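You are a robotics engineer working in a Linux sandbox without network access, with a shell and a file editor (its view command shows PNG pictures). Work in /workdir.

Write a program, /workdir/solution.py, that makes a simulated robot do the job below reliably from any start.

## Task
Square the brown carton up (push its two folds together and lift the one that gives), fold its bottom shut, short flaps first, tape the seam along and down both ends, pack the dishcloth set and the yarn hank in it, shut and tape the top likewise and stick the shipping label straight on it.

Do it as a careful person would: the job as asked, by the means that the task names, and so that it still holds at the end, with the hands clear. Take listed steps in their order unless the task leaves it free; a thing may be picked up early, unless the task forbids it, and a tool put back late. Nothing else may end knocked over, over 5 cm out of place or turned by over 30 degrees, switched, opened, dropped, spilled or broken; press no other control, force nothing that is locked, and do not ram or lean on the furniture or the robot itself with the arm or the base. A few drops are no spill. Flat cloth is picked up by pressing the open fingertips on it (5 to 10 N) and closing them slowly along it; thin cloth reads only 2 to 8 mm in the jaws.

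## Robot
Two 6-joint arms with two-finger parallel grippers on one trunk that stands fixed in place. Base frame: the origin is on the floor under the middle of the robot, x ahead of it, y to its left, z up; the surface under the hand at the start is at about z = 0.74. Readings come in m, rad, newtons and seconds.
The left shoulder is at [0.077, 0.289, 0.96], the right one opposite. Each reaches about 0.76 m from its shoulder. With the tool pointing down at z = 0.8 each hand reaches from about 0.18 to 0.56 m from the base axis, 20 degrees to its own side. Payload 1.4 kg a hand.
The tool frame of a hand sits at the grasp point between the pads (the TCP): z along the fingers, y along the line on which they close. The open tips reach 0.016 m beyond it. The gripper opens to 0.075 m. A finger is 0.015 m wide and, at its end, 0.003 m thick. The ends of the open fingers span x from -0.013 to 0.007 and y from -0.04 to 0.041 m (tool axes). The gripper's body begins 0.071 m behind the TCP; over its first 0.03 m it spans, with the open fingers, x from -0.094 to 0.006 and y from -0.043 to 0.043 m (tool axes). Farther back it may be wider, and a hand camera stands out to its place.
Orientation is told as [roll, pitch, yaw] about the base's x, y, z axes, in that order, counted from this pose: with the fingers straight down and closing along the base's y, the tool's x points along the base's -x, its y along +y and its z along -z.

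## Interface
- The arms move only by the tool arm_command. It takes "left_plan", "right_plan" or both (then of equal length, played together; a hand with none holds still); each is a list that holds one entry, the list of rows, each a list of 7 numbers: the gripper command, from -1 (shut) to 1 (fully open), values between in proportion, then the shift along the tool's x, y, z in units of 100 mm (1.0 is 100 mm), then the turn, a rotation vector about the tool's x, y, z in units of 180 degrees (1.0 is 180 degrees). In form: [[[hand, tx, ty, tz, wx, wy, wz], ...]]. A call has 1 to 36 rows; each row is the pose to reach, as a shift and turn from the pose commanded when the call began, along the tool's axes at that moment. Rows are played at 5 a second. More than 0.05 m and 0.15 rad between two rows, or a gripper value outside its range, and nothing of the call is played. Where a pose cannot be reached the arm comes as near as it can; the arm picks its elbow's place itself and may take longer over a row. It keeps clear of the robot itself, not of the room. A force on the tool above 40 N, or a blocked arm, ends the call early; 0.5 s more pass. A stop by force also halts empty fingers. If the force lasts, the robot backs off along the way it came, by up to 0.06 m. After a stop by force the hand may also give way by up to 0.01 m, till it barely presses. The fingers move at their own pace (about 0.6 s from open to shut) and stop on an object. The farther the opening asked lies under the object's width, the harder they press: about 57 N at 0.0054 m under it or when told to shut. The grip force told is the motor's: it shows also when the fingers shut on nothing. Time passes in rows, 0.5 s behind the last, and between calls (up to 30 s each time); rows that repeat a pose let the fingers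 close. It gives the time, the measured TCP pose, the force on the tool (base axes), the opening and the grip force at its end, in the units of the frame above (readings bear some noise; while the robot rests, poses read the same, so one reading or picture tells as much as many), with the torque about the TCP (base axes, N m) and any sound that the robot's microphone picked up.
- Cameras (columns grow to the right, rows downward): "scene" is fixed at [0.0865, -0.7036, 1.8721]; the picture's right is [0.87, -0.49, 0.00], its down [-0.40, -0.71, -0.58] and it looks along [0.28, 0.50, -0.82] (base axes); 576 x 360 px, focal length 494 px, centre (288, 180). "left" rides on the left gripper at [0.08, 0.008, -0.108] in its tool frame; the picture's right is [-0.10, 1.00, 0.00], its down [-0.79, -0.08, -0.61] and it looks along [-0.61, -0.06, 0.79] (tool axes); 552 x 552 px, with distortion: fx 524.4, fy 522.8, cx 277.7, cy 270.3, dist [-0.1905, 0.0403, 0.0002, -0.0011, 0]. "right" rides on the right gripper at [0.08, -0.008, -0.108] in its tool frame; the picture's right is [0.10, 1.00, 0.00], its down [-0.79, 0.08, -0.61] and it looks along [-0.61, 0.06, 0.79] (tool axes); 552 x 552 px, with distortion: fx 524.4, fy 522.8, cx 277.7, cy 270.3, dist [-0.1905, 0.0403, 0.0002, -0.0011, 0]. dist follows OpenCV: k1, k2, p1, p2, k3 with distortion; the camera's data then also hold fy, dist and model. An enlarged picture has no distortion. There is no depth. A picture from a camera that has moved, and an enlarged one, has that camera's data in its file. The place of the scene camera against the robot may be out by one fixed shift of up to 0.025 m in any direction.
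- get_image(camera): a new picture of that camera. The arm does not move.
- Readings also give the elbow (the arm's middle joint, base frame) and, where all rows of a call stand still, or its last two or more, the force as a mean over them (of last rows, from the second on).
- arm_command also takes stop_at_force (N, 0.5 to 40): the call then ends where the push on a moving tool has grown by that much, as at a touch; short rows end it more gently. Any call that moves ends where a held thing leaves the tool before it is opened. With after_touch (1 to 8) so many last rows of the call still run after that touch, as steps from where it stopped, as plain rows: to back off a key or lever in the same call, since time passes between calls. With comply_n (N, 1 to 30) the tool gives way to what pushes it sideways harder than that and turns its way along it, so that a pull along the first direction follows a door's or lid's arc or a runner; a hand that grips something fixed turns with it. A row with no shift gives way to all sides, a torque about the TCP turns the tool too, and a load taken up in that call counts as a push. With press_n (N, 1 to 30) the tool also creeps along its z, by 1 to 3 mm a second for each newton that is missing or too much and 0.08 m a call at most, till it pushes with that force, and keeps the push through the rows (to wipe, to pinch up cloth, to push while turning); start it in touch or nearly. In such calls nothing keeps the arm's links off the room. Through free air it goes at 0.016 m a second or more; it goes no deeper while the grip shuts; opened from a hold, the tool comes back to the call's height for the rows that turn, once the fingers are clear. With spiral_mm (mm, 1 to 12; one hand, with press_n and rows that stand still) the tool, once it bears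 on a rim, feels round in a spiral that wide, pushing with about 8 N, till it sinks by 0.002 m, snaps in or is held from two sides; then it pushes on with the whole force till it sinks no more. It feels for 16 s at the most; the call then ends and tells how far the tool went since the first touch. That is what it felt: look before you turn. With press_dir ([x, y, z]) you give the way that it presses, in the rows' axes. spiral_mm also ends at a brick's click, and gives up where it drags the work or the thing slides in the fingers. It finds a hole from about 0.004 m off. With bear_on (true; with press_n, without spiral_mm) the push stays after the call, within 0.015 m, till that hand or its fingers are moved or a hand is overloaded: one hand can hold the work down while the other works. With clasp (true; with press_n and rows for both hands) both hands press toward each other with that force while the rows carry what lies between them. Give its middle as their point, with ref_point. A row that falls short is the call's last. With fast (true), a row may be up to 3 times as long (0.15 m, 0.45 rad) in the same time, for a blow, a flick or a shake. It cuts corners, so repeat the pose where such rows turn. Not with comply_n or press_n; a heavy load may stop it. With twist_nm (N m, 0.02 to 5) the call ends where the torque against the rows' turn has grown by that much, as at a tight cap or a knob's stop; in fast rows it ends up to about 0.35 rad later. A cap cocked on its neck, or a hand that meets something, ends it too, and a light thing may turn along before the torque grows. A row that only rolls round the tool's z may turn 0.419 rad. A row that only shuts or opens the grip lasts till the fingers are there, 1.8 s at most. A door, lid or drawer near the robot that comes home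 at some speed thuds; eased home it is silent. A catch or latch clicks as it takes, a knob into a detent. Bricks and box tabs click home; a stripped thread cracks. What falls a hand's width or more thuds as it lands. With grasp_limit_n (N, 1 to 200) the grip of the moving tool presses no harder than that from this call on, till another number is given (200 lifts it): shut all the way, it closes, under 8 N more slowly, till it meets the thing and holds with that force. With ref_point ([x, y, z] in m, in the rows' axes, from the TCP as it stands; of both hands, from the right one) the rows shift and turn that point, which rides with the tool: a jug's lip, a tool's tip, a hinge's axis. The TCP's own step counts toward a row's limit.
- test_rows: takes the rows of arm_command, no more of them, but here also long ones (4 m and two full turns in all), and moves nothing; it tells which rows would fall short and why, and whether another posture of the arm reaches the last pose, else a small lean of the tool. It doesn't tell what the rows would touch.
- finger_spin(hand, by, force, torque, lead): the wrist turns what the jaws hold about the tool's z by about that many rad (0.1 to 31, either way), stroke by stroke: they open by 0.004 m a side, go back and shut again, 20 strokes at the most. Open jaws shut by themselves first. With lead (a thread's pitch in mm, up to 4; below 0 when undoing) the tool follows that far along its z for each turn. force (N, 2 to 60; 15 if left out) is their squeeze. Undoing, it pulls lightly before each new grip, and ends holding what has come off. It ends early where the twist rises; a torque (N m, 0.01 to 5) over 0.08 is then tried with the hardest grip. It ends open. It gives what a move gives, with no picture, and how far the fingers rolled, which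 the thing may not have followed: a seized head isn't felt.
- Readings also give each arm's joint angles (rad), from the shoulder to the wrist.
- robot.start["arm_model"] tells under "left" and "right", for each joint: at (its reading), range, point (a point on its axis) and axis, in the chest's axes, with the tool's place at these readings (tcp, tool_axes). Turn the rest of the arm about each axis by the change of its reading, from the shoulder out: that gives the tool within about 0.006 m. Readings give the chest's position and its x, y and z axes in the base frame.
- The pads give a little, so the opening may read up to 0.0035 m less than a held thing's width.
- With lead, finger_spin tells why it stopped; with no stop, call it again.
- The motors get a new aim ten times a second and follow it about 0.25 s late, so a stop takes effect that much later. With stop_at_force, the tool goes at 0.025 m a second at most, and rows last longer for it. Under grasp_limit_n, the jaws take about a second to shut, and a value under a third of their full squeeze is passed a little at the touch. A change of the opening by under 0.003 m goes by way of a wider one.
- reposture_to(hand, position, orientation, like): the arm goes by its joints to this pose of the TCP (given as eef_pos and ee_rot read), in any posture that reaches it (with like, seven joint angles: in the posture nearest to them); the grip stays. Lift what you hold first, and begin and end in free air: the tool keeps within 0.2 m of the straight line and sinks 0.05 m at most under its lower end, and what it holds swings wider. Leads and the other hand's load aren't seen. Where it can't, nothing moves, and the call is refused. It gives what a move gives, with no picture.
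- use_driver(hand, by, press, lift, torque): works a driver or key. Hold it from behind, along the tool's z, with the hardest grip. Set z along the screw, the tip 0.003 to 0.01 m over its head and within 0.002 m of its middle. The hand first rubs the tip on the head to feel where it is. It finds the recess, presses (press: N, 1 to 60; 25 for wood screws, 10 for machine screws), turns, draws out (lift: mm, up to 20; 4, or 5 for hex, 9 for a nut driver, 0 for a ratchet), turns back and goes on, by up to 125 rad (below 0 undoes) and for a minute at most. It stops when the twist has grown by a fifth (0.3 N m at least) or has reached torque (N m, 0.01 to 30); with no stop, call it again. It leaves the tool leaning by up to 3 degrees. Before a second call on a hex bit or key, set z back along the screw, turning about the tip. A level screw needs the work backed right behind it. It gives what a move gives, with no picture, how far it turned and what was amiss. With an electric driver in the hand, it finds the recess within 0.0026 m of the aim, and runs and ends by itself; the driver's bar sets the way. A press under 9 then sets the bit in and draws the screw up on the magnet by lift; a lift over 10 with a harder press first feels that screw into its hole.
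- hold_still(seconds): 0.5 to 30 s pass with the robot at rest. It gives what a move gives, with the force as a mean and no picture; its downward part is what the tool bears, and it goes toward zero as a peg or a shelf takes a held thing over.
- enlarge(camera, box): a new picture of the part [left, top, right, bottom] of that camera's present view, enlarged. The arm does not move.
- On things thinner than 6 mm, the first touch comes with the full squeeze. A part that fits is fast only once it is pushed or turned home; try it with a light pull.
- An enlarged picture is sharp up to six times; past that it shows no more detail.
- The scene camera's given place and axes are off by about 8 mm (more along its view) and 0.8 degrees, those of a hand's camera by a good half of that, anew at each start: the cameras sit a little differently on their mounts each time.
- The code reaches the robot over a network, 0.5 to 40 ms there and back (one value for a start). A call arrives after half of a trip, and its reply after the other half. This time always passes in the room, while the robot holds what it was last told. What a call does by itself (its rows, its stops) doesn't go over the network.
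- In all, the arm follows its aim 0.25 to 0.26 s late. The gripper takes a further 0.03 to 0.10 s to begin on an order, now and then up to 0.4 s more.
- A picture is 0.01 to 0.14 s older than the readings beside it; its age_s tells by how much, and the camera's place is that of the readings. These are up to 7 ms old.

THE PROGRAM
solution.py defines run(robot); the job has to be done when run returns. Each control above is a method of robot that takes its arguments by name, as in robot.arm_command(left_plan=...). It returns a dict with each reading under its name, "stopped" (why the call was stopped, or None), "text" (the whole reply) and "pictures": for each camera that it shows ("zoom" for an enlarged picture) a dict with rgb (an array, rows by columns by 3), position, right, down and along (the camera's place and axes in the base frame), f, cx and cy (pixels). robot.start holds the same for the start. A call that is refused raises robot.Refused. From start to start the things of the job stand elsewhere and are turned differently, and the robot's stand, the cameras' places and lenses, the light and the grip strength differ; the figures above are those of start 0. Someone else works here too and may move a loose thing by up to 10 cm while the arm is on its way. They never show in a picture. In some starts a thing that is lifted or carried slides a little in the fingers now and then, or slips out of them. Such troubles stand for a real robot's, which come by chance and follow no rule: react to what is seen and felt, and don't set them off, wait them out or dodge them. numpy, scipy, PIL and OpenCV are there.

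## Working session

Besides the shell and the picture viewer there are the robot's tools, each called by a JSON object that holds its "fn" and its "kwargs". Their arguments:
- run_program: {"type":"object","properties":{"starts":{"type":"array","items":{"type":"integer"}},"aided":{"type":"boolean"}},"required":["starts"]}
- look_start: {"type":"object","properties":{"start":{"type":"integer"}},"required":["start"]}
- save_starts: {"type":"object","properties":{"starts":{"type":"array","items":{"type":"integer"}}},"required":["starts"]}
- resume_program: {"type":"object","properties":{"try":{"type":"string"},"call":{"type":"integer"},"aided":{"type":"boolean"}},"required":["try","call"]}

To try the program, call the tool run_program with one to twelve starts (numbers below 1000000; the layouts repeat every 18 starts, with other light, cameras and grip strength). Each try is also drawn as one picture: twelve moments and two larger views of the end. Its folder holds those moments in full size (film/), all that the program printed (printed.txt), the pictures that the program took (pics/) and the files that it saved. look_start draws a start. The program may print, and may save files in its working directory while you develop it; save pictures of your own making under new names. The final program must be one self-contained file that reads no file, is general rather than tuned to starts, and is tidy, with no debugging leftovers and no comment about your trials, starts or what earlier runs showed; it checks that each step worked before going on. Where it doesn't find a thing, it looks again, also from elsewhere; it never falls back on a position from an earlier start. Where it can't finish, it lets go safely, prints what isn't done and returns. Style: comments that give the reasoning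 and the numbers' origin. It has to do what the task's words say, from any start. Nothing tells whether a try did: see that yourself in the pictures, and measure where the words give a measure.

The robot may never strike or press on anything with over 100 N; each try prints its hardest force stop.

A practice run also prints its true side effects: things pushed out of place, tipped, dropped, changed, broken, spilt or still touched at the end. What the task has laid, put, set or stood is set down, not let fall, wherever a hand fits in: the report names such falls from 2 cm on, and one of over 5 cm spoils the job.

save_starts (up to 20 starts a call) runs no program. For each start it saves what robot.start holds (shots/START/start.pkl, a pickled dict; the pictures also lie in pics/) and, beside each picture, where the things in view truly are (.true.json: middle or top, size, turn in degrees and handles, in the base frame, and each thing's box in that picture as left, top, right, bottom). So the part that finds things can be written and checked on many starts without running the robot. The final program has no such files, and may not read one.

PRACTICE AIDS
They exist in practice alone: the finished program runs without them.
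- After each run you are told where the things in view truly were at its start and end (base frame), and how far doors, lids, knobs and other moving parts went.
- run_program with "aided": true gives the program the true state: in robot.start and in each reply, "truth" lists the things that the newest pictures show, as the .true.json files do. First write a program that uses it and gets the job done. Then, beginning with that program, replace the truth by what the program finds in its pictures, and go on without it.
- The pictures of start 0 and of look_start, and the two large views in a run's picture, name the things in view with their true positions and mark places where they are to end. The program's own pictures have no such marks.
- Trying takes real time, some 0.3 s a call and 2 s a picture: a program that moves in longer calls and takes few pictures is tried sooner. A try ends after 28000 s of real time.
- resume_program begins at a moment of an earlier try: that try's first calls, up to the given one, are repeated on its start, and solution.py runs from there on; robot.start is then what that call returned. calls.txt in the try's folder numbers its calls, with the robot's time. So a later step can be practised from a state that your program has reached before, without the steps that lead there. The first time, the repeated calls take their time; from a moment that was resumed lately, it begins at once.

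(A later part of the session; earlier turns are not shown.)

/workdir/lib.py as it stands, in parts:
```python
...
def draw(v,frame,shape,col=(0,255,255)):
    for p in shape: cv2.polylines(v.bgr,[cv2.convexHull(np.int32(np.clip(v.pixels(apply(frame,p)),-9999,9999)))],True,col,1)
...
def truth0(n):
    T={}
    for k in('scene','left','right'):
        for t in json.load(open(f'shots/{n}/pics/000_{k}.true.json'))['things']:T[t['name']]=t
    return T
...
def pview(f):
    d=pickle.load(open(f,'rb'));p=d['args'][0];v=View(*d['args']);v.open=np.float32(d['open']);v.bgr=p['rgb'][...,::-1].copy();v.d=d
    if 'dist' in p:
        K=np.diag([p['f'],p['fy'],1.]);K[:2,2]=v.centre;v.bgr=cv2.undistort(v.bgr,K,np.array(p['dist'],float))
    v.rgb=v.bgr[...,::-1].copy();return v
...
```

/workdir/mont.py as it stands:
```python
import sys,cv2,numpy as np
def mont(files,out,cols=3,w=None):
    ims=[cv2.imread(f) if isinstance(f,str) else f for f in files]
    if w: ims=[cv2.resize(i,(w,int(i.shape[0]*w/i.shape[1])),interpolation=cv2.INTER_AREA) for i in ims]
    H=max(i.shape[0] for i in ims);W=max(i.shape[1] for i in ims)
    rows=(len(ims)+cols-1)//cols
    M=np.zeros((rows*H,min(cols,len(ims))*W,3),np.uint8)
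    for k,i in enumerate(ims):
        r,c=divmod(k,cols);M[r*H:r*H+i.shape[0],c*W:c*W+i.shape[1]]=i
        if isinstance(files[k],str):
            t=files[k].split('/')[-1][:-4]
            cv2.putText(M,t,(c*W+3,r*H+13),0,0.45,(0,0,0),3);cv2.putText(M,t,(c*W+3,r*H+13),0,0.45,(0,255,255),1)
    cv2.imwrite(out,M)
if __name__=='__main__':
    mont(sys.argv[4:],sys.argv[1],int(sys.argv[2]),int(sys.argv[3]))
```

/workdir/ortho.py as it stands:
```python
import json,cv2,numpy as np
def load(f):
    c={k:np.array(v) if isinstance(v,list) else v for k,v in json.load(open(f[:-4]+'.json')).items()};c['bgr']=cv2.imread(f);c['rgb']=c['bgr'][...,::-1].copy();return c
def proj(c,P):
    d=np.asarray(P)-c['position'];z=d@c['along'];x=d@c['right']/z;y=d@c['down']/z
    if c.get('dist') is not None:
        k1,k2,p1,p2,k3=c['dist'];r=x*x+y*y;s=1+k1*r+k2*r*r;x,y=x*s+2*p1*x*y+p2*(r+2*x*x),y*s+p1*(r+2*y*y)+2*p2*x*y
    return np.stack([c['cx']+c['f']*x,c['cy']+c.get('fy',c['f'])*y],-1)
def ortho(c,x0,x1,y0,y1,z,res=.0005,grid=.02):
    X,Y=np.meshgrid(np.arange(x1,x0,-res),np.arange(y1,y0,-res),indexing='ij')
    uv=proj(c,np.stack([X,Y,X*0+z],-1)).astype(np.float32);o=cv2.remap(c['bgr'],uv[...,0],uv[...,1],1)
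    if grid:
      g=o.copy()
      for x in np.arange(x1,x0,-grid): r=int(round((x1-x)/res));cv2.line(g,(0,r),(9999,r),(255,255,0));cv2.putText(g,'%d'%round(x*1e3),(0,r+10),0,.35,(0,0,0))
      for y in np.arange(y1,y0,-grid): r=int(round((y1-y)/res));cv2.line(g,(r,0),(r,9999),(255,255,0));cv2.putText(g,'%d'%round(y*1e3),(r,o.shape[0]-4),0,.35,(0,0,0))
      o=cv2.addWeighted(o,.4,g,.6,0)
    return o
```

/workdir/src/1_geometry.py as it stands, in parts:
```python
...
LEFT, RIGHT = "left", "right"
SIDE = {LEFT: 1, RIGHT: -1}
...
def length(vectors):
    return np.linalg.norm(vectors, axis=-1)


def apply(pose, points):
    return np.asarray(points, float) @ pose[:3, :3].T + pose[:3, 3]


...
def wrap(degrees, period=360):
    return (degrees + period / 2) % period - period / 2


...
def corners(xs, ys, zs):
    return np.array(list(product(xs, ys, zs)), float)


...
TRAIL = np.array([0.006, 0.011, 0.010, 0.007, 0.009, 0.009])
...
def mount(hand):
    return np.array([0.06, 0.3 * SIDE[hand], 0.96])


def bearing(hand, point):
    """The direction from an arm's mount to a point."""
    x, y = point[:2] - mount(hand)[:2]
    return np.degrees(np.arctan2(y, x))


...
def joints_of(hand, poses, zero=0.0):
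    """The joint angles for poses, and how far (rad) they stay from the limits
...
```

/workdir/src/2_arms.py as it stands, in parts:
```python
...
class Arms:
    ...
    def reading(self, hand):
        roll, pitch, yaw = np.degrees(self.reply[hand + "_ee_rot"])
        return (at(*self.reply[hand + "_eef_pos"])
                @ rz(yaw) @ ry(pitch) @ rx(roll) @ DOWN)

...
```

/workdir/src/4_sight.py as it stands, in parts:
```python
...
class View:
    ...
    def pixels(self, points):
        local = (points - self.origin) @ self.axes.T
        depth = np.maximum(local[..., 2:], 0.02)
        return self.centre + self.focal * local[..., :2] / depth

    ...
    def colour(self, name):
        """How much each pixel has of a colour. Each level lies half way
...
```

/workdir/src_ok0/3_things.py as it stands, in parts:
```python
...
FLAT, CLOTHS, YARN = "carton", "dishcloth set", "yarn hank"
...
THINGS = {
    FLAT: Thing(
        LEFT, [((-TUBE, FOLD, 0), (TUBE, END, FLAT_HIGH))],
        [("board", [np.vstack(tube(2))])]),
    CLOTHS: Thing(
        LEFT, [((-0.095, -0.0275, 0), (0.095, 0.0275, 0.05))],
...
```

```bash
cd /workdir && sed -n '171p' runs/062_start2/calls.txt | cut -c1-300; awk '/STEP 1/{f=1} f' runs/062_start2/out.txt | sed -E 's/attempt:[0-9]+>//g' | grep -vE 'sq [3-7]' | sed -E '/near|pinch|short|shut/! s/ b\[.*//; s/fw\[[^]]*\]//; s/ t\[.*//' | cut -c1-140 | grep -vE '^\[(1[0-3]).\] (find| choose)'; python3 - <<'EOF'
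import pickle
L=pickle.load(open('/workdir/runs/062_start2/log.pkl','rb'))
for n,name,w,r in L:
    if 168<=n<=174 and 'right_eef_pos' in r: print(n,r['right_eef_pos'],r['right_force'],r['right_joint angles'])
EOF
```

```text
171 294.0 s arm_command
[101] == STEP 1 making room t 160.4 cpu 17
[101] spots (0.4, -0.02, -2.9) (0.4, 0.055, 0.0)
[107] !! :1346>take:1332>line_up:1320>locate:1101>peer:1083>travel:526>_run:387 left hand out of reach row 13 (row 13: the arm would meet th
[115] take dishcloth set 0.0541 [-0.001 -0.    -0.001] (0.348, 0.381, 37.0) ('T', [0.334, 0.377, 0.765], -142.3, 0, '')
[117] inhand dishcloth set 0.0541 [-13.   5.  25.] 
[117] shift dishcloth set (0.348, 0.381, 37.0) (0.31, 0.43, 90.0) 0.0624
[119] inhand dishcloth set 0.0541 [-4. 19. 24.] 
[126] take yarn hank 0.0521 [-0.001 -0.    -0.002] (0.487, 0.284, 79.5) ('T', [0.473, 0.28, 0.766], -98.3, 0, '')
[128] inhand yarn hank 0.0521 [-6. 13. 27.] 
[128] shift yarn hank (0.487, 0.284, 79.5) (0.55, 0.46, -90.0) 0.1873
[130] inhand yarn hank 0.0521 [ -1. -20.  29.] 
[134] == STEP 2 squaring the carton up t 221.2 cpu 27
[138] confirm 0.97 seen 0.59
[139] !! square_up:2014>lay_ready:2007>slide:1485>_run:387 left hand out of reach row 4 (row 4: the arm would meet the robot's body; short b
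[146] find carton scene (0.289, 0.139, 19.5) T mid(.306,.056,.746,20.2) wall 2
[146]  choose slide:1480 l [15.0] spare 0.52 gap 0.034 robot 0.0s
[147]  choose slide:1480 r [15.0] spare 1.04 gap 0.038 robot 0.0s
[149] confirm 0.97 seen 0.58
[150] !! square_up:2014>lay_ready:2007>slide:1485>_run:387 left hand out of reach row 5 (row 5: the arm would meet the robot's body; short b
[157] find carton scene (0.336, 0.113, 9.0) T mid(.341,.029,.746,10.4) wall 2
[157]  choose slide:1480 l [15.0] spare 0.74 gap 0.035 robot 0.0s
[158]  choose slide:1480 r [15.0] spare 1.07 gap 0.039 robot 0.0s
[160] confirm 0.98 seen 0.66
[167] find carton scene (0.407, 0.044, -0.6) T mid(.402,-0.038,.746,.8) wall 2
[167]  choose _stop_left_fold:1515 l [0.0, 50.0] spare 0.66 gap 0.029 table 0.0s
[168]  choose push_folds_together:1525 r [5.0] spare 0.48 gap 0.033 label 0.0s
[170] confirm 0.98 seen 0.57
[171] table [-0.003  0.126  0.001] [-0.002 -0.276  0.01 ]
[174] sq 2 6 [-0.006  0.1    0.005] [ 0.003 -0.24   0.014] -0.2 -0.7  2 b
[175] sq 8 14 [-0.011  0.08   0.017] [ 0.006 -0.203  0.033] 0.3 0.2  2 b
[176] sq 22 19 [-0.015  0.069  0.023] [ 0.005 -0.173  0.071] -0.9 0.0  2 b
[177] sq 22 28 [-0.025  0.05   0.037] [-0.002 -0.137  0.081] 0.5 -0.4  2 b
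[186] carton (0.403, 0.022, 1.0) [1.664] iou 0.984 T mid(.4,-0.057,.746,2.9) wall 2
[186]  choose _stop_left_fold:1515 l [0.0, 50.0] spare 0.66 gap 0.029 table 0.0s
[187]  choose push_folds_together:1525 r [20.0] spare 0.82 gap 0.029 label 0.0s
[189] confirm 0.96 seen 0.47
[190] table [-0.004  0.128  0.002] [-0.005 -0.275  0.009]
[193] sq 2 6 [-0.003  0.109  0.002] [-0.001 -0.259  0.012] 5.0 -6.5  2 b
[194] sq 8 14 [-0.003  0.108  0.002] [-0.002 -0.259  0.024] 11.1 -12.4  2 b
[195] sq 22 19 [-0.003  0.108  0.002] [-0.003 -0.25   0.062] 16.3 -16.7  22 
[196] sq 22 28 [-0.003  0.108  0.001] [-0.003 -0.249  0.067] 23.8 -23.0  24 
[205] carton (0.403, 0.021, 0.5) [27.744] iou 0.976 T mid(.4,-0.048,.778,2.8) wall 28
[205]  choose _stop_left_fold:1515 l [0.0, 50.0] spare 0.66 gap 0.029 table 0.0s
[206]  choose fold_over:1566 r [0.0] spare 0.63 gap 0.031 robot 0.0s
[208] confirm 0.98 seen 0.55
[212] 110 T mid(.394,.044,.815,2.8) -87 t1 wall 112
[215] 140 T mid(.396,.083,.796,3.4) -86 t0 wall 135
[220] carton (0.406, 0.051, 0.5) [88.922] iou 0.895 T -87 t0 wall 91
[221] == STEP 3 turning it bottom up t 393.2 cpu 31
[221]  choose carry:1617 l [50.0, 63.0, 1.0] spare 0.22 gap 0.019 table 0.3s
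[221]  choose carry:1617 r [65.0, 45.0, -1.0] spare 0.28 gap 0.034 robot 0.2s
[225] confirm 0.76 seen 0.31
[225] carton (0.414, 0.058, -5.0) [] iou 0.765 T mid(.398,.046,.819,2.8) -87 t0 wall 91
[227] clamp 0.2311 [-0.     0.118  0.074] [ 0.001 -0.113  0.09 ]
[233] carton (0.372, 0.048, -8.4) [] iou 0.961 T -95 t90 wall 96
[234] == STEP 4 folding the bottom's short flaps t 432.5 cpu 34
[237] confirm 0.94 seen 0.33
[239] short T mid(.366,.043,.866,-5.7) -95 t90 wall 88 b[118,95,0,0]
[242] carton (0.374, 0.051, -9.3) [] iou 0.970 T mid(.364,.044,.866,-6.4) -96 t90 wall 88
[243] == STEP 5 folding the bottom's long flaps t 462.3 cpu 34
[246] confirm 0.97 seen 0.17
[246] WARN reach fold_long_flaps:2038>fold_long_flaps:1694 right [0.12 0.22 2.1  0.35 0.65 2.05] -0.0037
[247] WARN reach fold_long_flaps:2038>fold_long_flaps:1695 right [0.16 0.22 2.1  0.31 0.67 2.1 ] -0.0546
[251] pinch [-1.4, 0.7, 6.9] 0.0026 [-0.043 -0.055 -0.006] T mid(.362,.03,.867,-2.1) -92 t90 wall 88 b[115,92,0,14]
[251] WARN reach fold_long_flaps:2038>fold_long_flaps:1701 right [0.28 0.23 2.13 0.1  0.77 2.23] -0.1855
[252] WARN reach fold_long_flaps:2038>fold_long_flaps:1702 right [ 0.35  0.13  2.44 -0.42  0.96  2.09] -0.0367
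[256] near 14 5 0.0574 T mid(.369,.03,.866,-6.7) -96 t90 wall 92 b[89,88,9,71]
[257] near 20 5.0 0.0574 T mid(.37,.03,.866,-7.0) -96 t90 wall 92 b[89,88,13,71]
[258] near 26 7.0 0.0577 T mid(.37,.03,.866,-7.0) -97 t90 wall 92 b[89,88,19,72]
[259] near 36 9.0 0.0589 T mid(.37,.029,.866,-6.9) -97 t90 wall 92 b[89,88,30,72]
[260] near 50 9.0 0.0601 T mid(.37,.03,.866,-7.0) -97 t90 wall 92 b[89,89,46,72]
[261] near 53 9.0 0.0506 T mid(.37,.03,.866,-7.0) -97 t90 wall 92 b[89,89,47,72]
[262] near 53 11.0 0.0504 T mid(.37,.03,.866,-7.0) -97 t90 wall 92 b[89,89,47,72]
[263] near 53 13.0 0.0501 T mid(.37,.03,.866,-7.0) -97 t90 wall 92 b[89,89,47,72]
[264] near 53 15.0 0.0499 T mid(.37,.03,.866,-7.0) -97 t90 wall 92 b[89,89,47,72]
[265] near 52 16 0.0497 T mid(.37,.03,.866,-7.0) -97 t90 wall 92 b[89,89,47,72]
[266] near 52 16 0.0498 T mid(.369,.03,.866,-7.2) -97 t90 wall 92 b[89,89,47,72]
[267] near 52 16 0.0497 T mid(.369,.03,.866,-7.2) -97 t90 wall 92 b[89,89,47,72]
[268] near 52 16 0.0497 T mid(.369,.03,.866,-7.2) -97 t90 wall 92 b[89,89,47,72]
[269] near 52 16 0.0497 T mid(.369,.03,.866,-7.2) -97 t90 wall 92 b[89,89,47,72]
[269] SETBACK fold_long_flaps:2038>fold_long_flaps:1719 the near flap did not fold T mid(.369,.03,.866,-7.2) -97 t90 wall 92 b[89,89,47,72]
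[277] carton (0.399, 0.031, -15.4) [] iou 0.830 T mid(.383,.024,.866,-10.3) -100 t90 wall 90
[277] == FAILED Setback('the carton does not look as it should') T mid(.383,.024,.866,-10.3) -100 t90 wall 90
168 [0.3079, -0.1325, 1.0741] [1.0, 0.2, -0.5] [0.646, -0.002, 0.0, 1.449, 1.332, 1.655, -0.038]
169 [0.4015, -0.2399, 0.8314] [0.3, 0.4, 2.0] [0.192, 0.478, 0.0, 1.824, 0.731, 1.66, 0.204]
171 [0.3989, -0.2312, 0.7678] [0.6, -0.8, 0.7] [0.215, 0.616, 0.0, 1.902, 0.522, 1.66, 0.225]
172 [0.4026, -0.2177, 0.7717] [-0.1, 0.2, 0.4] [0.248, 0.625, 0.0, 1.866, 0.55, 1.663, 0.258]
174 [0.4047, -0.1931, 0.7718] [-1.2, -0.7, 0.1] [0.276, 0.625, 0.0, 1.864, 0.52, 1.588, 0.286]
```

```bash
cd /workdir && cat >> lib.py <<'EOF'
def loadck(f):
    import zlib,base64,io
    class U(pickle.Unpickler):
        def persistent_load(s,k): return None if k=='robot' else globals()[k]
    n,i,blob=pickle.loads(zlib.decompress(base64.b64decode(open(f).read())));job=U(io.BytesIO(blob)).load()
    L=pickle.load(open(os.path.dirname(f)+'/log.pkl','rb'));job.arms.reply=[r for m,_,_,r in L if m<=n and 'left_eef_pos' in r][-1];job.n=n
    return job
EOF
cat > /tmp/t6.py <<'EOF'
import sys;sys.path.insert(0,'/workdir')
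from lib import *
for d in sys.argv[1:]:
  for f in sorted(glob.glob(d+'/ck*'),key=lambda f:int(f.split('ck')[-1])):
    a=loadck(f).arms;o=[]
    for h in SIDE:
        o+=[h[0],(1000*(a.reading(h)-a.sent[h])[:3,3]).round().astype(int),(1000*(joints_of(h,a.reading(h))[0]-joints_of(h,a.sent[h])[0]+TRAIL*a.sense[h])).round().astype(int)]
    print(f[5:],*o,a.unsure or '')
EOF
python3 /tmp/t6.py runs/061_start0 runs/062_start[24678]
```

```text
061_start0/ck12 l [ 1  0 -2] [-6 -3 11 -6  9  5] r [ 3  0 -3] [-1 -6 16 -1  7 -8] 
061_start0/ck13 l [ 2  0 -1] [-14  -8  13  -4  -1 -13] r [ 0  0 -8] [ -9  -7  14  -7   4 -13] 
061_start0/ck14 l [-1  1  1] [ 9  0 -1  5  1  2] r [ 2 -3  0] [-11  -4   5  -1  -2 -14] 
061_start0/ck15 l [-3 -1 -9] [ -4   2   6  -7 -16 -12] r [ 4 -3 -6] [ 7  4  0 -7  3 -7] 
061_start0/ck16 l [ 3 -2 -2] [ 2  1 -1  2  2 -1] r [ 7  0 -5] [ 13  11 -18  11   9  -3] 
062_start2/ck1 l [0 2 0] [-12  -7 -14  12   6  -4] r [ 0  0 -1] [ 3 -8  9  3  3  4] 
062_start2/ck2 l [ -2  -1 -11] [-5  6 -1 -1  2 -6] r [-1  0 -1] [  6 -11  13   3   5   6] 
062_start2/ck3 l [ 1 -3 -5] [ 0 -9  5  0  4 -3] r [ 2 -3 11] [-11  18 -54  39  -4  -9] 
062_start2/ck4 l [ 1 -3 -7] [-1  7 -7 -1  1 -7] r [ 2 -3 11] [-10  18 -53  37  -2  -6] 
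062_start2/ck5 l [-4 -2  1] [ -2  -4   9  -1 -17  -4] r [ 3 -2  8] [ -5  16 -44  35  -4  -4] 
062_start4/ck1 l [-1 -3  0] [ -1 -10   9   1  -1  -9] r [0 0 1] [-4 10  4  0 -6  4] 
062_start4/ck2 l [-3 -4 -7] [-5  0  4 -2  5  4] r [0 0 0] [-4  8 -8  2 -6  8] 
062_start4/ck3 l [3 0 4] [ -6   1 -10   5   0  -3] r [ -2   0 -10] [-2  4 -1  3 -2 -7] {'left', 'right'}
062_start6/ck1 l [ 0  1 -1] [ -8 -10  13  -7  -5   4] r [ 2  1 -1] [  4 -13  15  -9  16  13] 
062_start6/ck2 l [ -3   1 -10] [ 3  4  5 -8 -9 -7] r [1 0 0] [  1 -12  11  -9  15  13] 
062_start6/ck3 l [ 5 -2 -1] [ 0  0  3  2  2 -3] r [ 4  0 -1] [  4 -12  16  -5   5  19] 
062_start6/ck4 l [ 0  1 -7] [-3  0  4 -7 -1 -5] r [ 3 -2 -2] [-5 -1  5  1 -1  3] 
062_start6/ck5 l [-2  0  0] [-1  1  0  4  0 -4] r [ 2  1 -4] [-4 -5 18  6 -1 12] 
062_start6/ck6 l [-1 -2  0] [-3 -1  0  6  0 -5] r [ 2  2 -4] [ -1 -11   6   0   2  17] 
062_start6/ck7 l [ 1 -1 -3] [ 2 -7 -1 -2  0 -8] r [ 3 -1  0] [ 1 -8  9 -1  6  9] 
062_start6/ck8 l [1 0 3] [ -9   1 -14   6 -15  -9] r [ 1 -3 -3] [-2  4 -7 -1 -2 18] 
062_start6/ck9 l [ 0 -2 -6] [ 3 -8  6 -5 -1 -9] r [ 2 -1 -2] [ 1 -3 -5  2  6 18] 
062_start6/ck10 l [ 1  0 -6] [ 0 -6 10 -7 -1 -9] r [ 4  2 -8] [ 5 -5 12 -2  3  8] 
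062_start6/ck11 l [ 2 -1 -1] [-6  1 -3  1  1 -9] r [ 5 -3 -2] [ 0  0  8 -2  0 -2] 
062_start7/ck1 l [ 0  3 -5] [ 2 -5  0 -2  1  4] r [ 0 -1 -2] [ 0 -3 11  0  0  5] 
062_start7/ck2 l [-3 -1 -8] [-2  6 -6  5 -3 -2] r [ 1 -1 -1] [-3 -2  5  1 -1  6] 
062_start8/ck1 l [ 1  1 -1] [-4  3  5 -6  0  3] r [-3 -2 -1] [ 6  4  1 -3 -8 -4] 
```

```bash
cd /workdir && python3 - <<'EOF'
import pickle,glob
for d in sorted(glob.glob('runs/062*')):
    L=pickle.load(open(d+'/log.pkl','rb'));t=0;c=0
    for n,name,w,r in L:
        k=[k for k in r if 'out of reach' in k]
        if k and c<3: c+=1;print(d[-6:],n,w[-30:],round(r['t']-t,1),r['stopped'],[(x,r[x]) for x in k])
        t=r.get('t',t)
L=pickle.load(open('runs/062_start2/log.pkl','rb'))
print([r['text'] for n,_,_,r in L if n==139][0][-900:])
EOF
```

```text
start2 81 touch:1195>travel:526>_run:387 0.7 None [('right hand out of reach, approached as far as the arm can', 'row 1 (row 1: the arm would meet the other arm; short by 0.005 m and 0.07 rad)')]
start2 87 rate:1223>_touch:1200>_run:387 1.5 None [('right hand out of reach, approached as far as the arm can', 'row 5 (row 5: the arm would meet the other arm; short by 0.008 m and 0.0 rad)')]
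start2 107 >peer:1083>travel:526>_run:387 5.0 None [('left hand out of reach, approached as far as the arm can', "row 13 (row 13: the arm would meet the robot's body; short by 0.005 m and 0.035 rad)")]
start6 354 ne_up:1317>travel:526>_run:387 6.4 None [('left hand out of reach, approached as far as the arm can', "row 22 (row 22: the arm would meet the robot's body; short by 0.017 m and 0.052 rad)")]
start6 377 ne_up:1317>travel:526>_run:387 6.5 None [('left hand out of reach, approached as far as the arm can', "row 25 (row 25: the arm would meet the robot's body; short by 0.015 m and 0.017 rad)")]
start7 359 1>travel:526>_run:393>_run:387 1.2 stopped in row 2 (left hand): the arm was blocked; the commanded pose is now the measured one [('left hand out of reach, approached as far as the arm can', 'row 1 (row 1: joint 4 at its end (1 is at the shoulder); short by 0.021 m and 0.052 rad)')]
start8 42 touch:1195>travel:526>_run:387 3.9 None [('left hand out of reach, approached as far as the arm can', 'row 17 (row 17: the arm would meet the other arm; short by 0.02 m and 0.052 rad)')]
start8 43 rate:1223>_touch:1196>_run:387 0.9 None [('left hand out of reach, approached as far as the arm can', 'row 2 (row 2: the arm would meet the other arm; short by 0.017 m and 0.0 rad)')]
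start8 44 _touch:1197>lower:401>_run:387 0.7 None [('left hand out of reach, approached as far as the arm can', 'row 1 (row 1: the arm would meet the other arm; short by 0.008 m and 0.0 rad)')]
.026, -0.337, -0.462]
left_force: [-0.2, 0.8, 1.0]
left_moment: [0.02, 0.01, -0.03]
left_gripper_width: 0.0
left_grip_force: 28.3
left_joint angles: [0.536, 0.182, 0.0, 2.527, 0.094, 1.569, 0.068]
left_elbow: [0.1181, 0.265, 1.2199]
left hand out of reach, approached as far as the arm can: row 4 (row 4: the arm would meet the robot's body; short by 0.005 m and 0.0 rad)
right_eef_pos: [0.3208, -0.0332, 0.7748]
right_ee_rot: [-0.075, -0.267, 0.637]
right_force: [-0.5, -1.1, 0.5]
right_moment: [0.01, -0.01, -0.01]
right_gripper_width: 0.0
right_grip_force: 44.1
right_joint angles: [0.831, 0.576, 0.0, 1.939, 0.379, 1.696, 0.188]
right_elbow: [0.1699, -0.1792, 1.1818]
left joints allow a turn about the tool's z of: [2.269, 0.0]
right joints allow a turn about the tool's z of: [1.92, -2.269]
chest position: [-0.0001, -0.0, 0.9599]
chest axes: [[1.0, 0.0, 0.0], [0.0, 1.0, 0.0], [0.0, 0.0, 1.0]]
```

```bash
cd /workdir && for s in 2 3 4 5 8; do echo "## $s"; grep -E '\] (cal|gauge)' runs/062_start$s/out.txt | sed -E 's/ +/ /g; s/\. / /g' | cut -c1-170; awk '/STEP 1/{f=1} f' runs/062_start$s/out.txt | grep -E 'hand |choose' | head -3 | cut -c1-140; done; rm -f v/a.png; python3 - <<'EOF'
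import sys;sys.path.insert(0,'/workdir')
from lib import *
ims=[]
for s,pat,c in((2,'10[3-5]_find_dish','wheels'),(3,'106_find_dish','wheels'),(4,'10[67]_find_yarn','purple'),(5,'10[34]_find_yarn','purple'),(8,'10[45]_find_dish','wheels'),(6,'335_find_dish','wheels')):
    f=sorted(glob.glob(f'runs/062_start{s}/dbg_{pat}.pkl'))[0];v=pview(f);name,fr=v.d['extra']
    for l in THINGS[name].looks:
        draw(v,fr,l[1],(0,0,255))
        if v.d['frames']: draw(v,v.d['frames'][0],l[1])
    m=cv2.cvtColor(np.uint8(255*v.colour(c)),cv2.COLOR_GRAY2BGR)
    ims.append(cv2.resize(np.hstack([v.bgr,m]),(720,360)))
cv2.imwrite('v/a.png',np.vstack([np.hstack(ims[i:i+2]) for i in(0,2,4)]))
EOF
```

```text
## 2
[89] cal [ -6 16 -1 76 -6 -78.] [-12 6 7 -6 -69 -10.] [16 -6 3.] [ 5 -6 2.] [ 5 -3 1.] [-1 -1 -4.] [ 8 -1 25.]
[100] gauge (-10-7j) 1.6668 res [ 8.+12.j -12.-40.j 12.+14.j -3.+10.j -4 +4.j]
[101]  choose _best_hold:1303 l [0.0, (0.0, 0.0, -0.0)] spare 0.46 gap 0.032 carton 0.1s
[103] find dishcloth set hand None ('T', [0.335, 0.377, 0.765], -143.3, 0, '')
[106]  choose peer:1081 l [0.0, 0.0, 0.35] spare 0.47 gap 0.044 robot 0.1s
## 3
[92] cal [ 8 13 -2 -30 63 -20.] [ 9 7 -2 68 -18 1.] [-12 -5 9.] [17 -4 1.] [-1 1 -8.] [ 3 -1 7.] [11 7 -3.]
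[103] gauge (2-0j) 0.7679 res [18.+2.j -4.+3.j -5.+5.j -3.-9.j -5.-0.j]
[104]  choose _best_hold:1303 l [0.48, (0.0, 0.0, -0.0)] spare 0.61 gap 0.038 robot 0.1s
[106] find dishcloth set hand (0.219, 0.251, 132.0) ('T', [0.226, 0.251, 0.765], -48.2, 0, '')
## 4
[91] cal [ 4 -9 8 21 1 -12.] [ 3 -3 5 -12 31 16.] [ 7 -2 1.] [-4 4 5.] [-0 2 -2.] [ 4 1 -6.] [ 1 -14 -2.]
[103] gauge (-1-5j) 0.135 res [ 1.+1.j 0.+1.j 0.+3.j -0.-6.j -2.+2.j]
[104]  choose _best_hold:1303 l [0.3, (0.0, 0.0, 180.0)] spare 0.46 gap 0.025 yarn hank 0.0s
[106] find yarn hank hand None ('T', [0.563, 0.482, 0.766], -110.9, 0, '')
[109]  choose _best_hold:1303 l [0.3, (0.0, 0.0, 180.0)] spare 0.45 gap 0.025 yarn hank 0.1s
## 5
[87] cal [-11 7 2 0 -10 -22.] [ 4 9 -6 -73 -6 27.] [ 2 -10 4.] [-12 -9 5.] [-3 -1 -7.] [ 3 -2 0.] [ 5 -8 12.]
[100] gauge (-3-8j) 0.4156 res [ 2.+4.j -0.-1.j -3.-4.j 0.-0.j 1.+1.j]
[101]  choose _best_hold:1303 l [0.3, (0.0, 0.0, -0.0)] spare 0.20 gap 0.025 yarn hank 0.1s
[103] find yarn hank hand None ('T', [0.616, 0.207, 0.766], 124.4, 0, '')
[106]  choose _best_hold:1303 l [0.3, (0.0, 0.0, -0.0)] spare 0.20 gap 0.025 yarn hank 0.1s
## 8
[86] cal [ 4 116 -47 -36 42 30.] [12 4 3 11 22 18.] [-14 8 -42.] [ -6 -3 -48.] [-3 -0 1.] [ 3 -0 11.] [11 15 59.]
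[101] gauge (-25-56j) 0.6834 res [ 15.+21.j 3.-35.j -16.-46.j 5.+28.j -7.+32.j]
[102]  choose _best_hold:1303 l [0.0, (0.0, 0.0, 180.0)] spare 0.54 gap 0.035 yarn hank 0.1s
[104] find dishcloth set hand None ('T', [0.342, 0.245, 0.765], 106.7, 0, '')
[107]  choose _best_hold:1303 l [0.0, (0.0, 0.0, 180.0)] spare 0.54 gap 0.033 yarn hank 0.1s
```

View /workdir/v/a.png

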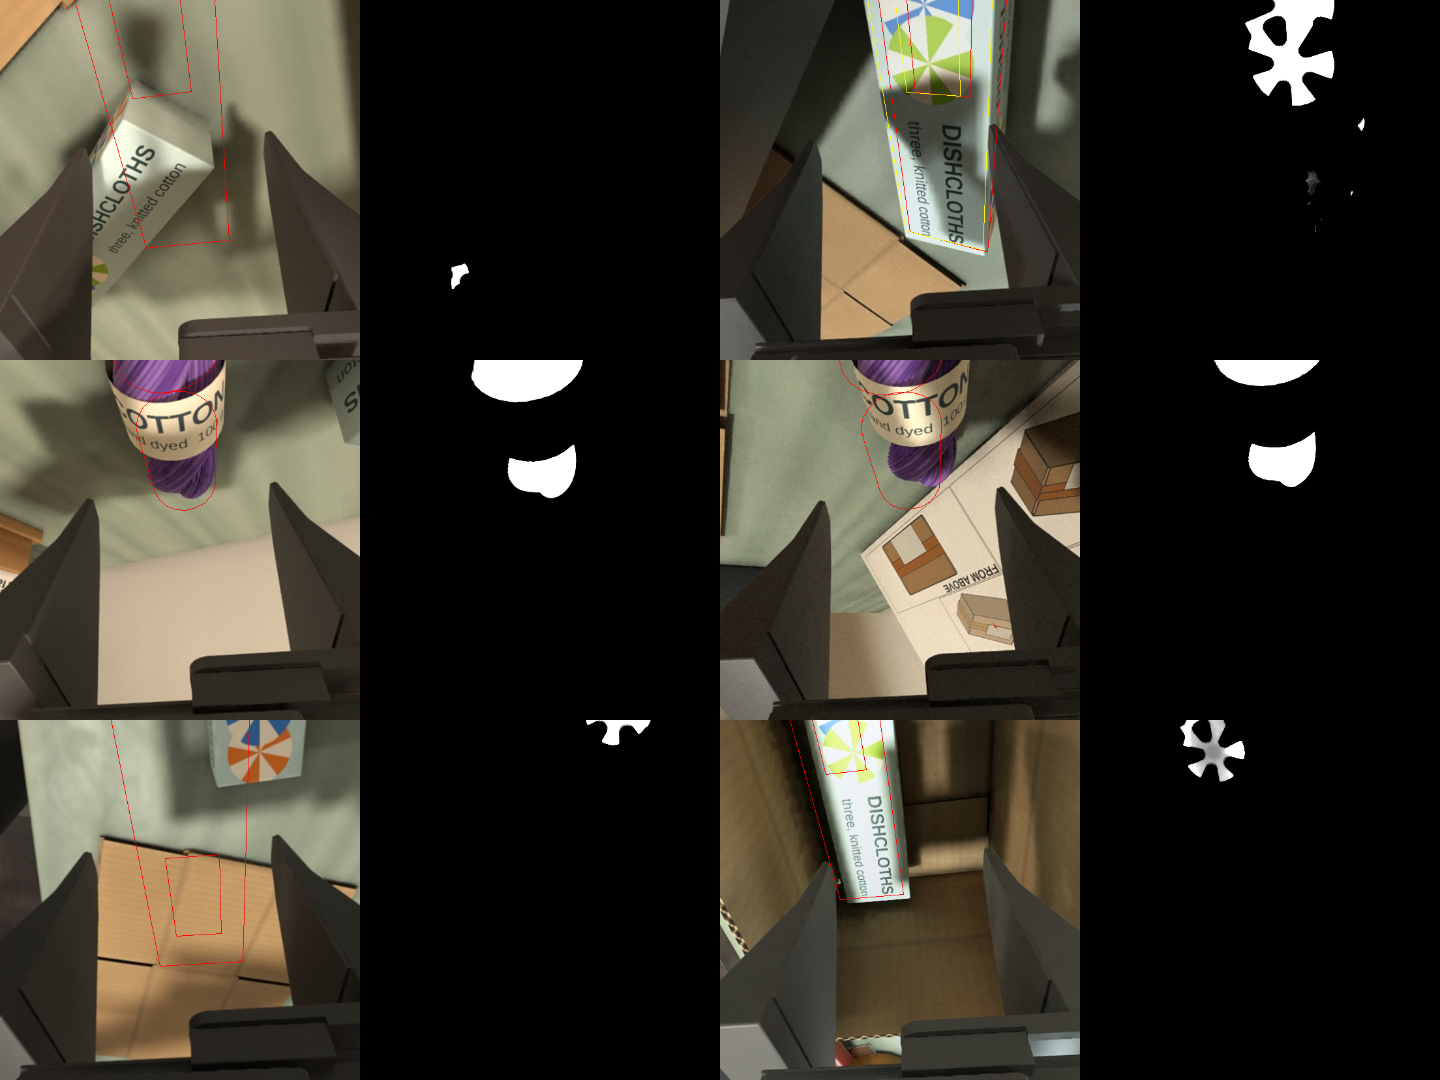

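```bash
cd /workdir && rm -f v/a.png; cat > /tmp/t7.py <<'EOF'
import sys;sys.path.insert(0,'/workdir')
from lib import *
ims=[]
fs=[(sorted(glob.glob('runs/062_start2/dbg_09*find_dish.pkl'))[-1],'mint')]+[(sorted(glob.glob(f'runs/062_start{s}/dbg_*_carton.pkl'))[-1],'carton') for s in(3,4)]+[('runs/062_start2/dbg_220_carton.pkl','carton')]
for f,c in fs:
    v=pview(f);ims.append(np.hstack([cv2.imread(f[:-3]+'jpg'),cv2.cvtColor(np.uint8(255*v.colour(c)*(.5+.5*v.open)+40*(1-v.open)),cv2.COLOR_GRAY2BGR)]))
cv2.imwrite('v/a.png',np.vstack(ims))
EOF
python3 /tmp/t7.py; grep -h '\] carton' runs/062_start[34]/out.txt | cut -c1-70; ls runs/*/dbg_*find_dish.pkl | cut -d/ -f2 | uniq -c | tr -s ' \n' ' '
```

```text
[113] carton (0.293, -0.013, 1.9) [] iou 0.781 T fw[.246,-0.017,.742]-
[139] carton (0.462, 0.162, -0.1) [] iou 0.977 T wall - b[-,-,-,-] t[-
[174] carton (0.462, 0.162, -0.2) [] iou 0.976 T wall - b[-,-,-,-] t[-
[236] carton (0.446, 0.148, 0.6) [31.877] iou 0.978 T wall 30 b[0,-,0,
[252] carton (0.457, 0.167, 1.4) [87.799] iou 0.991 T mid(.456,.16,.81
[267] carton (0.414, 0.048, -1.5) [] iou 0.528 T mid(.414,.042,.866,-1
[272] carton (0.415, 0.047, -2.2) [] iou 0.528 T mid(.414,.042,.866,-1
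 20 042_start0 20 042_start13 1 043_start13 2 048_start0 2 049_start0 2 049_start13 3 050_start0 3 050_start13 18 059_start0 1 060_start0 6 062_start1 8 062_start2 3 062_start3 2 062_start4 3 062_start5 29 062_start6 5 062_start7 20 062_start8 
```

View /workdir/v/a.png

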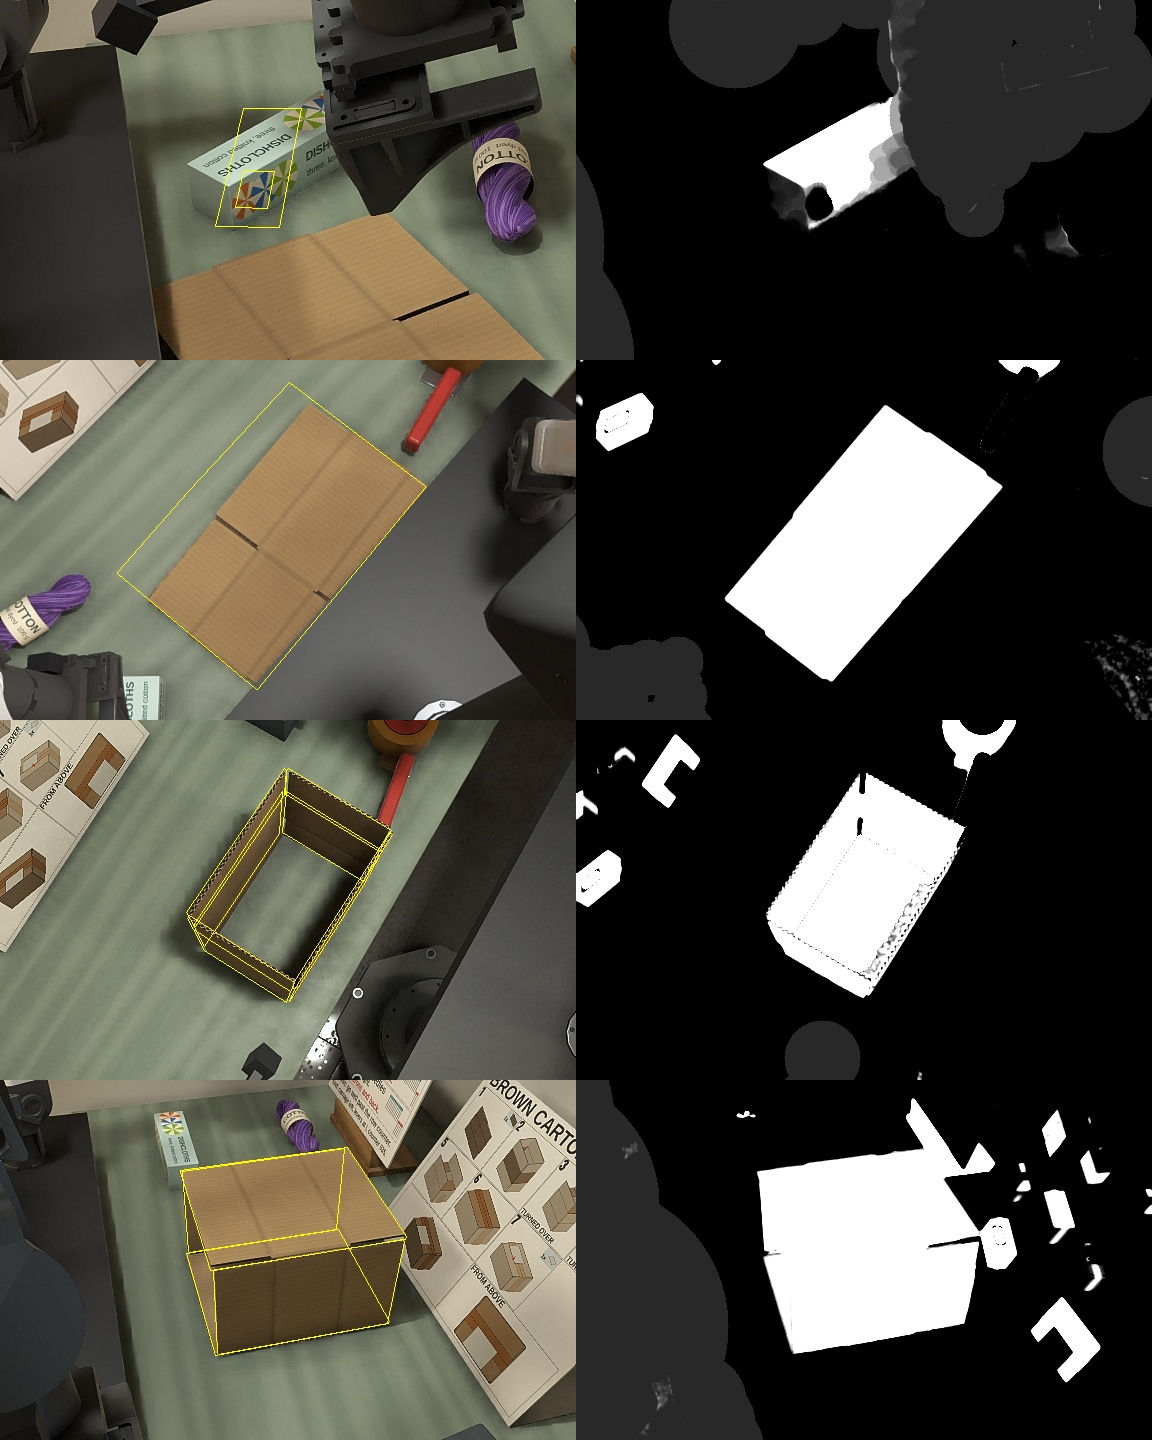

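```bash
cd /workdir && for s in 1 4 6 7; do echo "## $s"; grep -E 'spots|edge|shift|inhand|take |_best_hold|set_down' runs/062_start$s/out.txt | uniq -f1 | head -22 | tail -n +2| cut -c1-130 | grep -v 'best_hold.*0.3, (0.0'; done; python3 - <<'EOF'
import sys;sys.path.insert(0,'/workdir')
from lib import *
for n in range(18):
    T=truth0(n);o=[]
    for k in(CLOTHS,YARN):
        t=T.get(k)
        if t: c=np.array(t['centre']);o+=[k[:4],c[:2],'r%.2f'%length(c[:2]-mount(LEFT)[:2]),'rel%d'%wrap(t['yaw']-bearing(LEFT,c),180)]
    for k in('red tape gun','shipping label','pattern card','carton leaflet'):
        t=T.get(k)
        if t: o+=[k[:4],np.round((t.get('handles')or[t['centre']])[0][:2],2),round(t['yaw'])]
    print(n,*o)
EOF
```

```text
## 1
[99] edge 0.27 leaflet (0.737, -0.123, 5.7) walls -0.79 0.56
[100] spots (0.42, -0.02, -2.7) (0.415, 0.055, 0.0)
[100]  choose _best_hold:1303 l [0.0, (0.0, 0.0, 180.0)] spare 0.67 gap 0.038 robot 0.1s
[109] take dishcloth set 0.0549 [-0.003  0.003 -0.002] (0.429, 0.233, -86.0) ('T', [0.425, 0.225, 0.765], 95.5, 0, '')
[111] inhand dishcloth set 0.0547 [10. -4. 27.] 
[111]  choose set_down:1385 l [(0.43, 0.22, 30.0)] spare 0.62 gap 0.037 robot 0.2s
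[111] shift dishcloth set (0.429, 0.233, -86.0) (0.43, 0.22, 30.0) 1.213
[113] inhand dishcloth set 0.0547 [ 7.  2. 27.] 
## 4
[103] edge 0.28 leaflet (0.77, 0.086, 0.0) walls -0.6 0.76
[104] spots (0.43, -0.0, -0.0) (0.43, 0.145, 0.0)
[139] spots (0.43, -0.0, -0.0) (0.43, 0.145, 0.0)
[174] spots (0.43, -0.0, -0.0) (0.43, 0.145, 0.0)
[188] take yarn hank 0.0518 [-0.002  0.001 -0.003] (0.568, 0.492, 69.5) ('T', [0.561, 0.483, 0.766], -109.9, 0, '')
[190] inhand yarn hank 0.0518 [-10.   1.  28.] 
[190]  choose set_down:1385 l [(0.31, 0.58, 90.0)] spare 0.61 gap 0.029 dishcloth set 0.2s
[190] shift yarn hank (0.568, 0.492, 69.5) (0.31, 0.58, 90.0) 0.5381
[192] inhand yarn hank 0.0518 [-12.   2.  27.] 
## 6
[101] edge 0.18 leaflet (0.657, -0.056, -5.7) walls -0.59 0.67
[102] spots (0.42, -0.02, -2.7) (0.415, 0.055, 0.0)
[102]  choose _best_hold:1303 l [0.0, (0.0, 0.0, -0.0)] spare 0.35 gap 0.048 robot 0.1s
[106] take dishcloth set 0.0546 [-0.002 -0.001 -0.002] (0.342, 0.255, 64.0) ('T', [0.339, 0.258, 0.765], -114.8, 0, '')
[108] inhand dishcloth set 0.0546 [ 2.  4. 27.] 
[108]  choose set_down:1385 l [(0.28, 0.34, -150.0)] spare 0.66 gap 0.038 robot 0.2s
[108] shift dishcloth set (0.342, 0.255, 64.0) (0.28, 0.34, -150.0) 0.1052
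[111] inhand dishcloth set 0.0546 [ 4. -3. 26.] 
[114]  choose _best_hold:1303 l [0.0, (0.0, 0.0, 180.0)] spare 0.59 gap 0.034 robot 0.1s
[118] take yarn hank 0.0517 [ 0.    -0.001 -0.001] (0.467, 0.359, 82.8) ('T', [0.466, 0.36, 0.766], -96.8, 1, '')
[120] inhand yarn hank 0.0517 [ 3.  3. 27.] 
[120]  choose set_down:1385 l [(0.49, 0.43, -30.0)] spare 0.41 gap 0.029 robot 0.1s
[120] shift yarn hank (0.467, 0.359, 82.8) (0.49, 0.43, -30.0) 0.0749
[122] inhand yarn hank 0.0517 [-2. -0. 28.] 
[242]  choose _best_hold:1303 r [0.0, (0.036, 0.0, -0.0)] spare 0.35 gap 0.028 tape gun 0.0s
[246] take tape gun 0.0218 [-0.003 -0.001 -0.   ] (0.255, -0.333, -79.0) ('T', [0.249, -0.325, 0.769], -77.8, 0, '')
[247] inhand tape gun 0.0218 [84. 17. 30.] [-10.  -1.  30.] 
[250] inhand tape gun 0.0218 [77. 13. 33.] [-15.  -7.  34.] 
[274] inhand tape gun 0.0218 [84. 16. 30.] [-10.  -1.  30.] 
[320]  choose _best_hold:1303 l [0.0, (0.0, 0.0, -0.0)] spare 0.67 gap 0.046 robot 0.0s
[324] take dishcloth set 0.0541 [-0.006 -0.    -0.004] (0.279, 0.341, -148.0) ('T', [0.271, 0.342, 0.765], 32.2, 0, '')
## 7
[100] edge 0.27 leaflet (0.73, -0.024, 0.0) walls -0.52 0.67
[101] spots (0.42, -0.02, -2.7) (0.445, 0.085, 0.0)
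[101]  choose _best_hold:1303 l [0.0, (0.0, 0.0, 180.0)] spare 0.51 gap 0.046 carton 0.1s
[103]  choose _best_hold:1303 l [0.0, (0.0, 0.0, 180.0)] spare 0.50 gap 0.048 carton 0.1s
[105]  choose _best_hold:1303 l [0.0, (0.0, 0.0, 180.0)] spare 0.31 gap 0.048 robot 0.1s
[109] take dishcloth set 0.0541 [-0.003  0.    -0.003] (0.347, 0.226, 98.0) ('T', [0.329, 0.289, 0.765], 97.7, 0, '')
[111] inhand dishcloth set 0.0541 [64.  5. 29.] 
[111]  choose set_down:1385 l [(0.43, 0.43, 30.0)] spare 0.44 gap 0.032 robot 0.2s
[111] shift dishcloth set (0.347, 0.226, 98.0) (0.43, 0.43, 30.0) 0.767
[113] inhand dishcloth set 0.0541 [ 67. -10.  29.] 
[116]  choose _best_hold:1303 l [0.15, (0.0, 0.0, 180.0)] spare 0.32 gap 0.032 robot 0.1s
[120] take yarn hank 0.0519 [-0.002  0.    -0.003] (0.548, 0.3, 56.5) ('T', [0.541, 0.285, 0.766], -122.3, 0, '')
[122] inhand yarn hank 0.0519 [-15.  -3.  30.] 
[122]  choose set_down:1385 l [(0.49, 0.31, 30.0)] spare 0.31 gap 0.032 robot 0.1s
[122] shift yarn hank (0.548, 0.3, 56.5) (0.49, 0.31, 30.0) 1.2591
[124] inhand yarn hank 0.0518 [-12. -11.  29.] 
0 dish [0.402 0.171] r0.37 rel-79 yarn [0.6   0.201] r0.55 rel-67 red  [ 0.38 -0.42] -74 ship [ 0.6  -0.39] -78
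1 dish [0.436 0.224] r0.38 rel-73 yarn [0.662 0.212] r0.61 rel-3 red  [ 0.36 -0.4 ] -82 ship [ 0.57 -0.48] -57
2 dish [0.302 0.361] r0.25 rel21 yarn [0.493 0.282] r0.43 rel82 ship [ 0.47 -0.37] -78
3 dish [0.229 0.252] r0.18 rel-33 yarn [0.458 0.224] r0.41 rel86 red  [ 0.24 -0.36] -79 ship [ 0.44 -0.45] -80 cart [ 0.7  -0.09] -89
4 dish [0.412 0.483] r0.40 rel22 yarn [0.565 0.487] r0.54 rel48 red  [ 0.36 -0.2 ] -80 ship [ 0.59 -0.26] -90
5 dish [0.332 0.506] r0.34 rel34 yarn [0.62  0.214] r0.57 rel-47 ship [ 0.54 -0.26] -90
6 dish [0.344 0.26 ] r0.29 rel73 yarn [0.472 0.362] r0.42 rel74 red  [ 0.26 -0.32] -79 ship [ 0.44 -0.37] -82 cart [0.76 0.  ] -94
7 dish [0.335 0.306] r0.28 rel-82 yarn [0.547 0.298] r0.49 rel57 ship [ 0.55 -0.34] -73
8 dish [0.371 0.301] r0.31 rel-74 yarn [0.545 0.319] r0.49 rel-40 ship [ 0.52 -0.42] -108
9 dish [0.369 0.485] r0.36 rel-52 yarn [0.605 0.467] r0.57 rel-9 red  [ 0.41 -0.23] -90 ship [ 0.6  -0.26] -115
10 dish [0.346 0.227] r0.30 rel-53 yarn [0.506 0.326] r0.45 rel-81 red  [ 0.31 -0.4 ] -80 ship [ 0.54 -0.46] -90
11 dish [0.468 0.358] r0.41 rel29 yarn [0.617 0.159] r0.57 rel-83 red  [ 0.4  -0.28] -101 ship [ 0.56 -0.26] -98
12 dish [0.361 0.397] r0.32 rel-77 yarn [0.565 0.36 ] r0.51 rel26 red  [ 0.34 -0.21] -87 ship [ 0.54 -0.31] -71
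13 dish [0.47  0.448] r0.44 rel51 yarn [0.689 0.369] r0.63 rel61 ship [ 0.7  -0.28] -94
14 dish [0.256 0.36 ] r0.20 rel-73 yarn [0.504 0.258] r0.45 rel82 ship [ 0.45 -0.32] -110
15 dish [0.473 0.404] r0.43 rel-84 yarn [0.633 0.409] r0.58 rel71 ship [ 0.71 -0.26] -108
16 dish [0.284 0.302] r0.22 rel-61 yarn [0.512 0.186] r0.47 rel-51 ship [ 0.52 -0.32] -94
17 dish [0.352 0.443] r0.33 rel69 yarn [0.535 0.359] r0.48 rel-41 red  [ 0.32 -0.24] -77 ship [ 0.53 -0.21] -121
```

```bash
cd /workdir && rm -f v/a.png; cat > /tmp/t8.py <<'EOF'
import sys;sys.path.insert(0,'/workdir')
from lib import *
ims=[]
for d in sys.argv[1:]:
    job=loadck(d+'/ck1');b=job.bench;im=cv2.imread(sorted(glob.glob(d+'/pics/*_scene.png'))[-1])
    for p in b.scene.pixels(b.bare[::3]): cv2.circle(im,tuple(map(int,p)),0,(0,0,255),-1)
    for blk in job.arms.room['robot'][:1]+job.arms.room['leaflet']:
        cv2.polylines(im,[cv2.convexHull(np.int32(b.scene.pixels(apply(blk.frame,corners(*zip(np.maximum(blk.low,(-9,-9,.8 if blk.low[0]<0 else -9)),blk.high))))))],True,(0,255,255))
    ims.append(im)
ims+=[0*ims[0]]*(-len(ims)%3)
cv2.imwrite('v/a.png',np.vstack([np.hstack(ims[i:i+3]) for i in range(0,len(ims),3)]))
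EOF
python3 /tmp/t8.py runs/062_start[134678]
```

```text
(no output)
```

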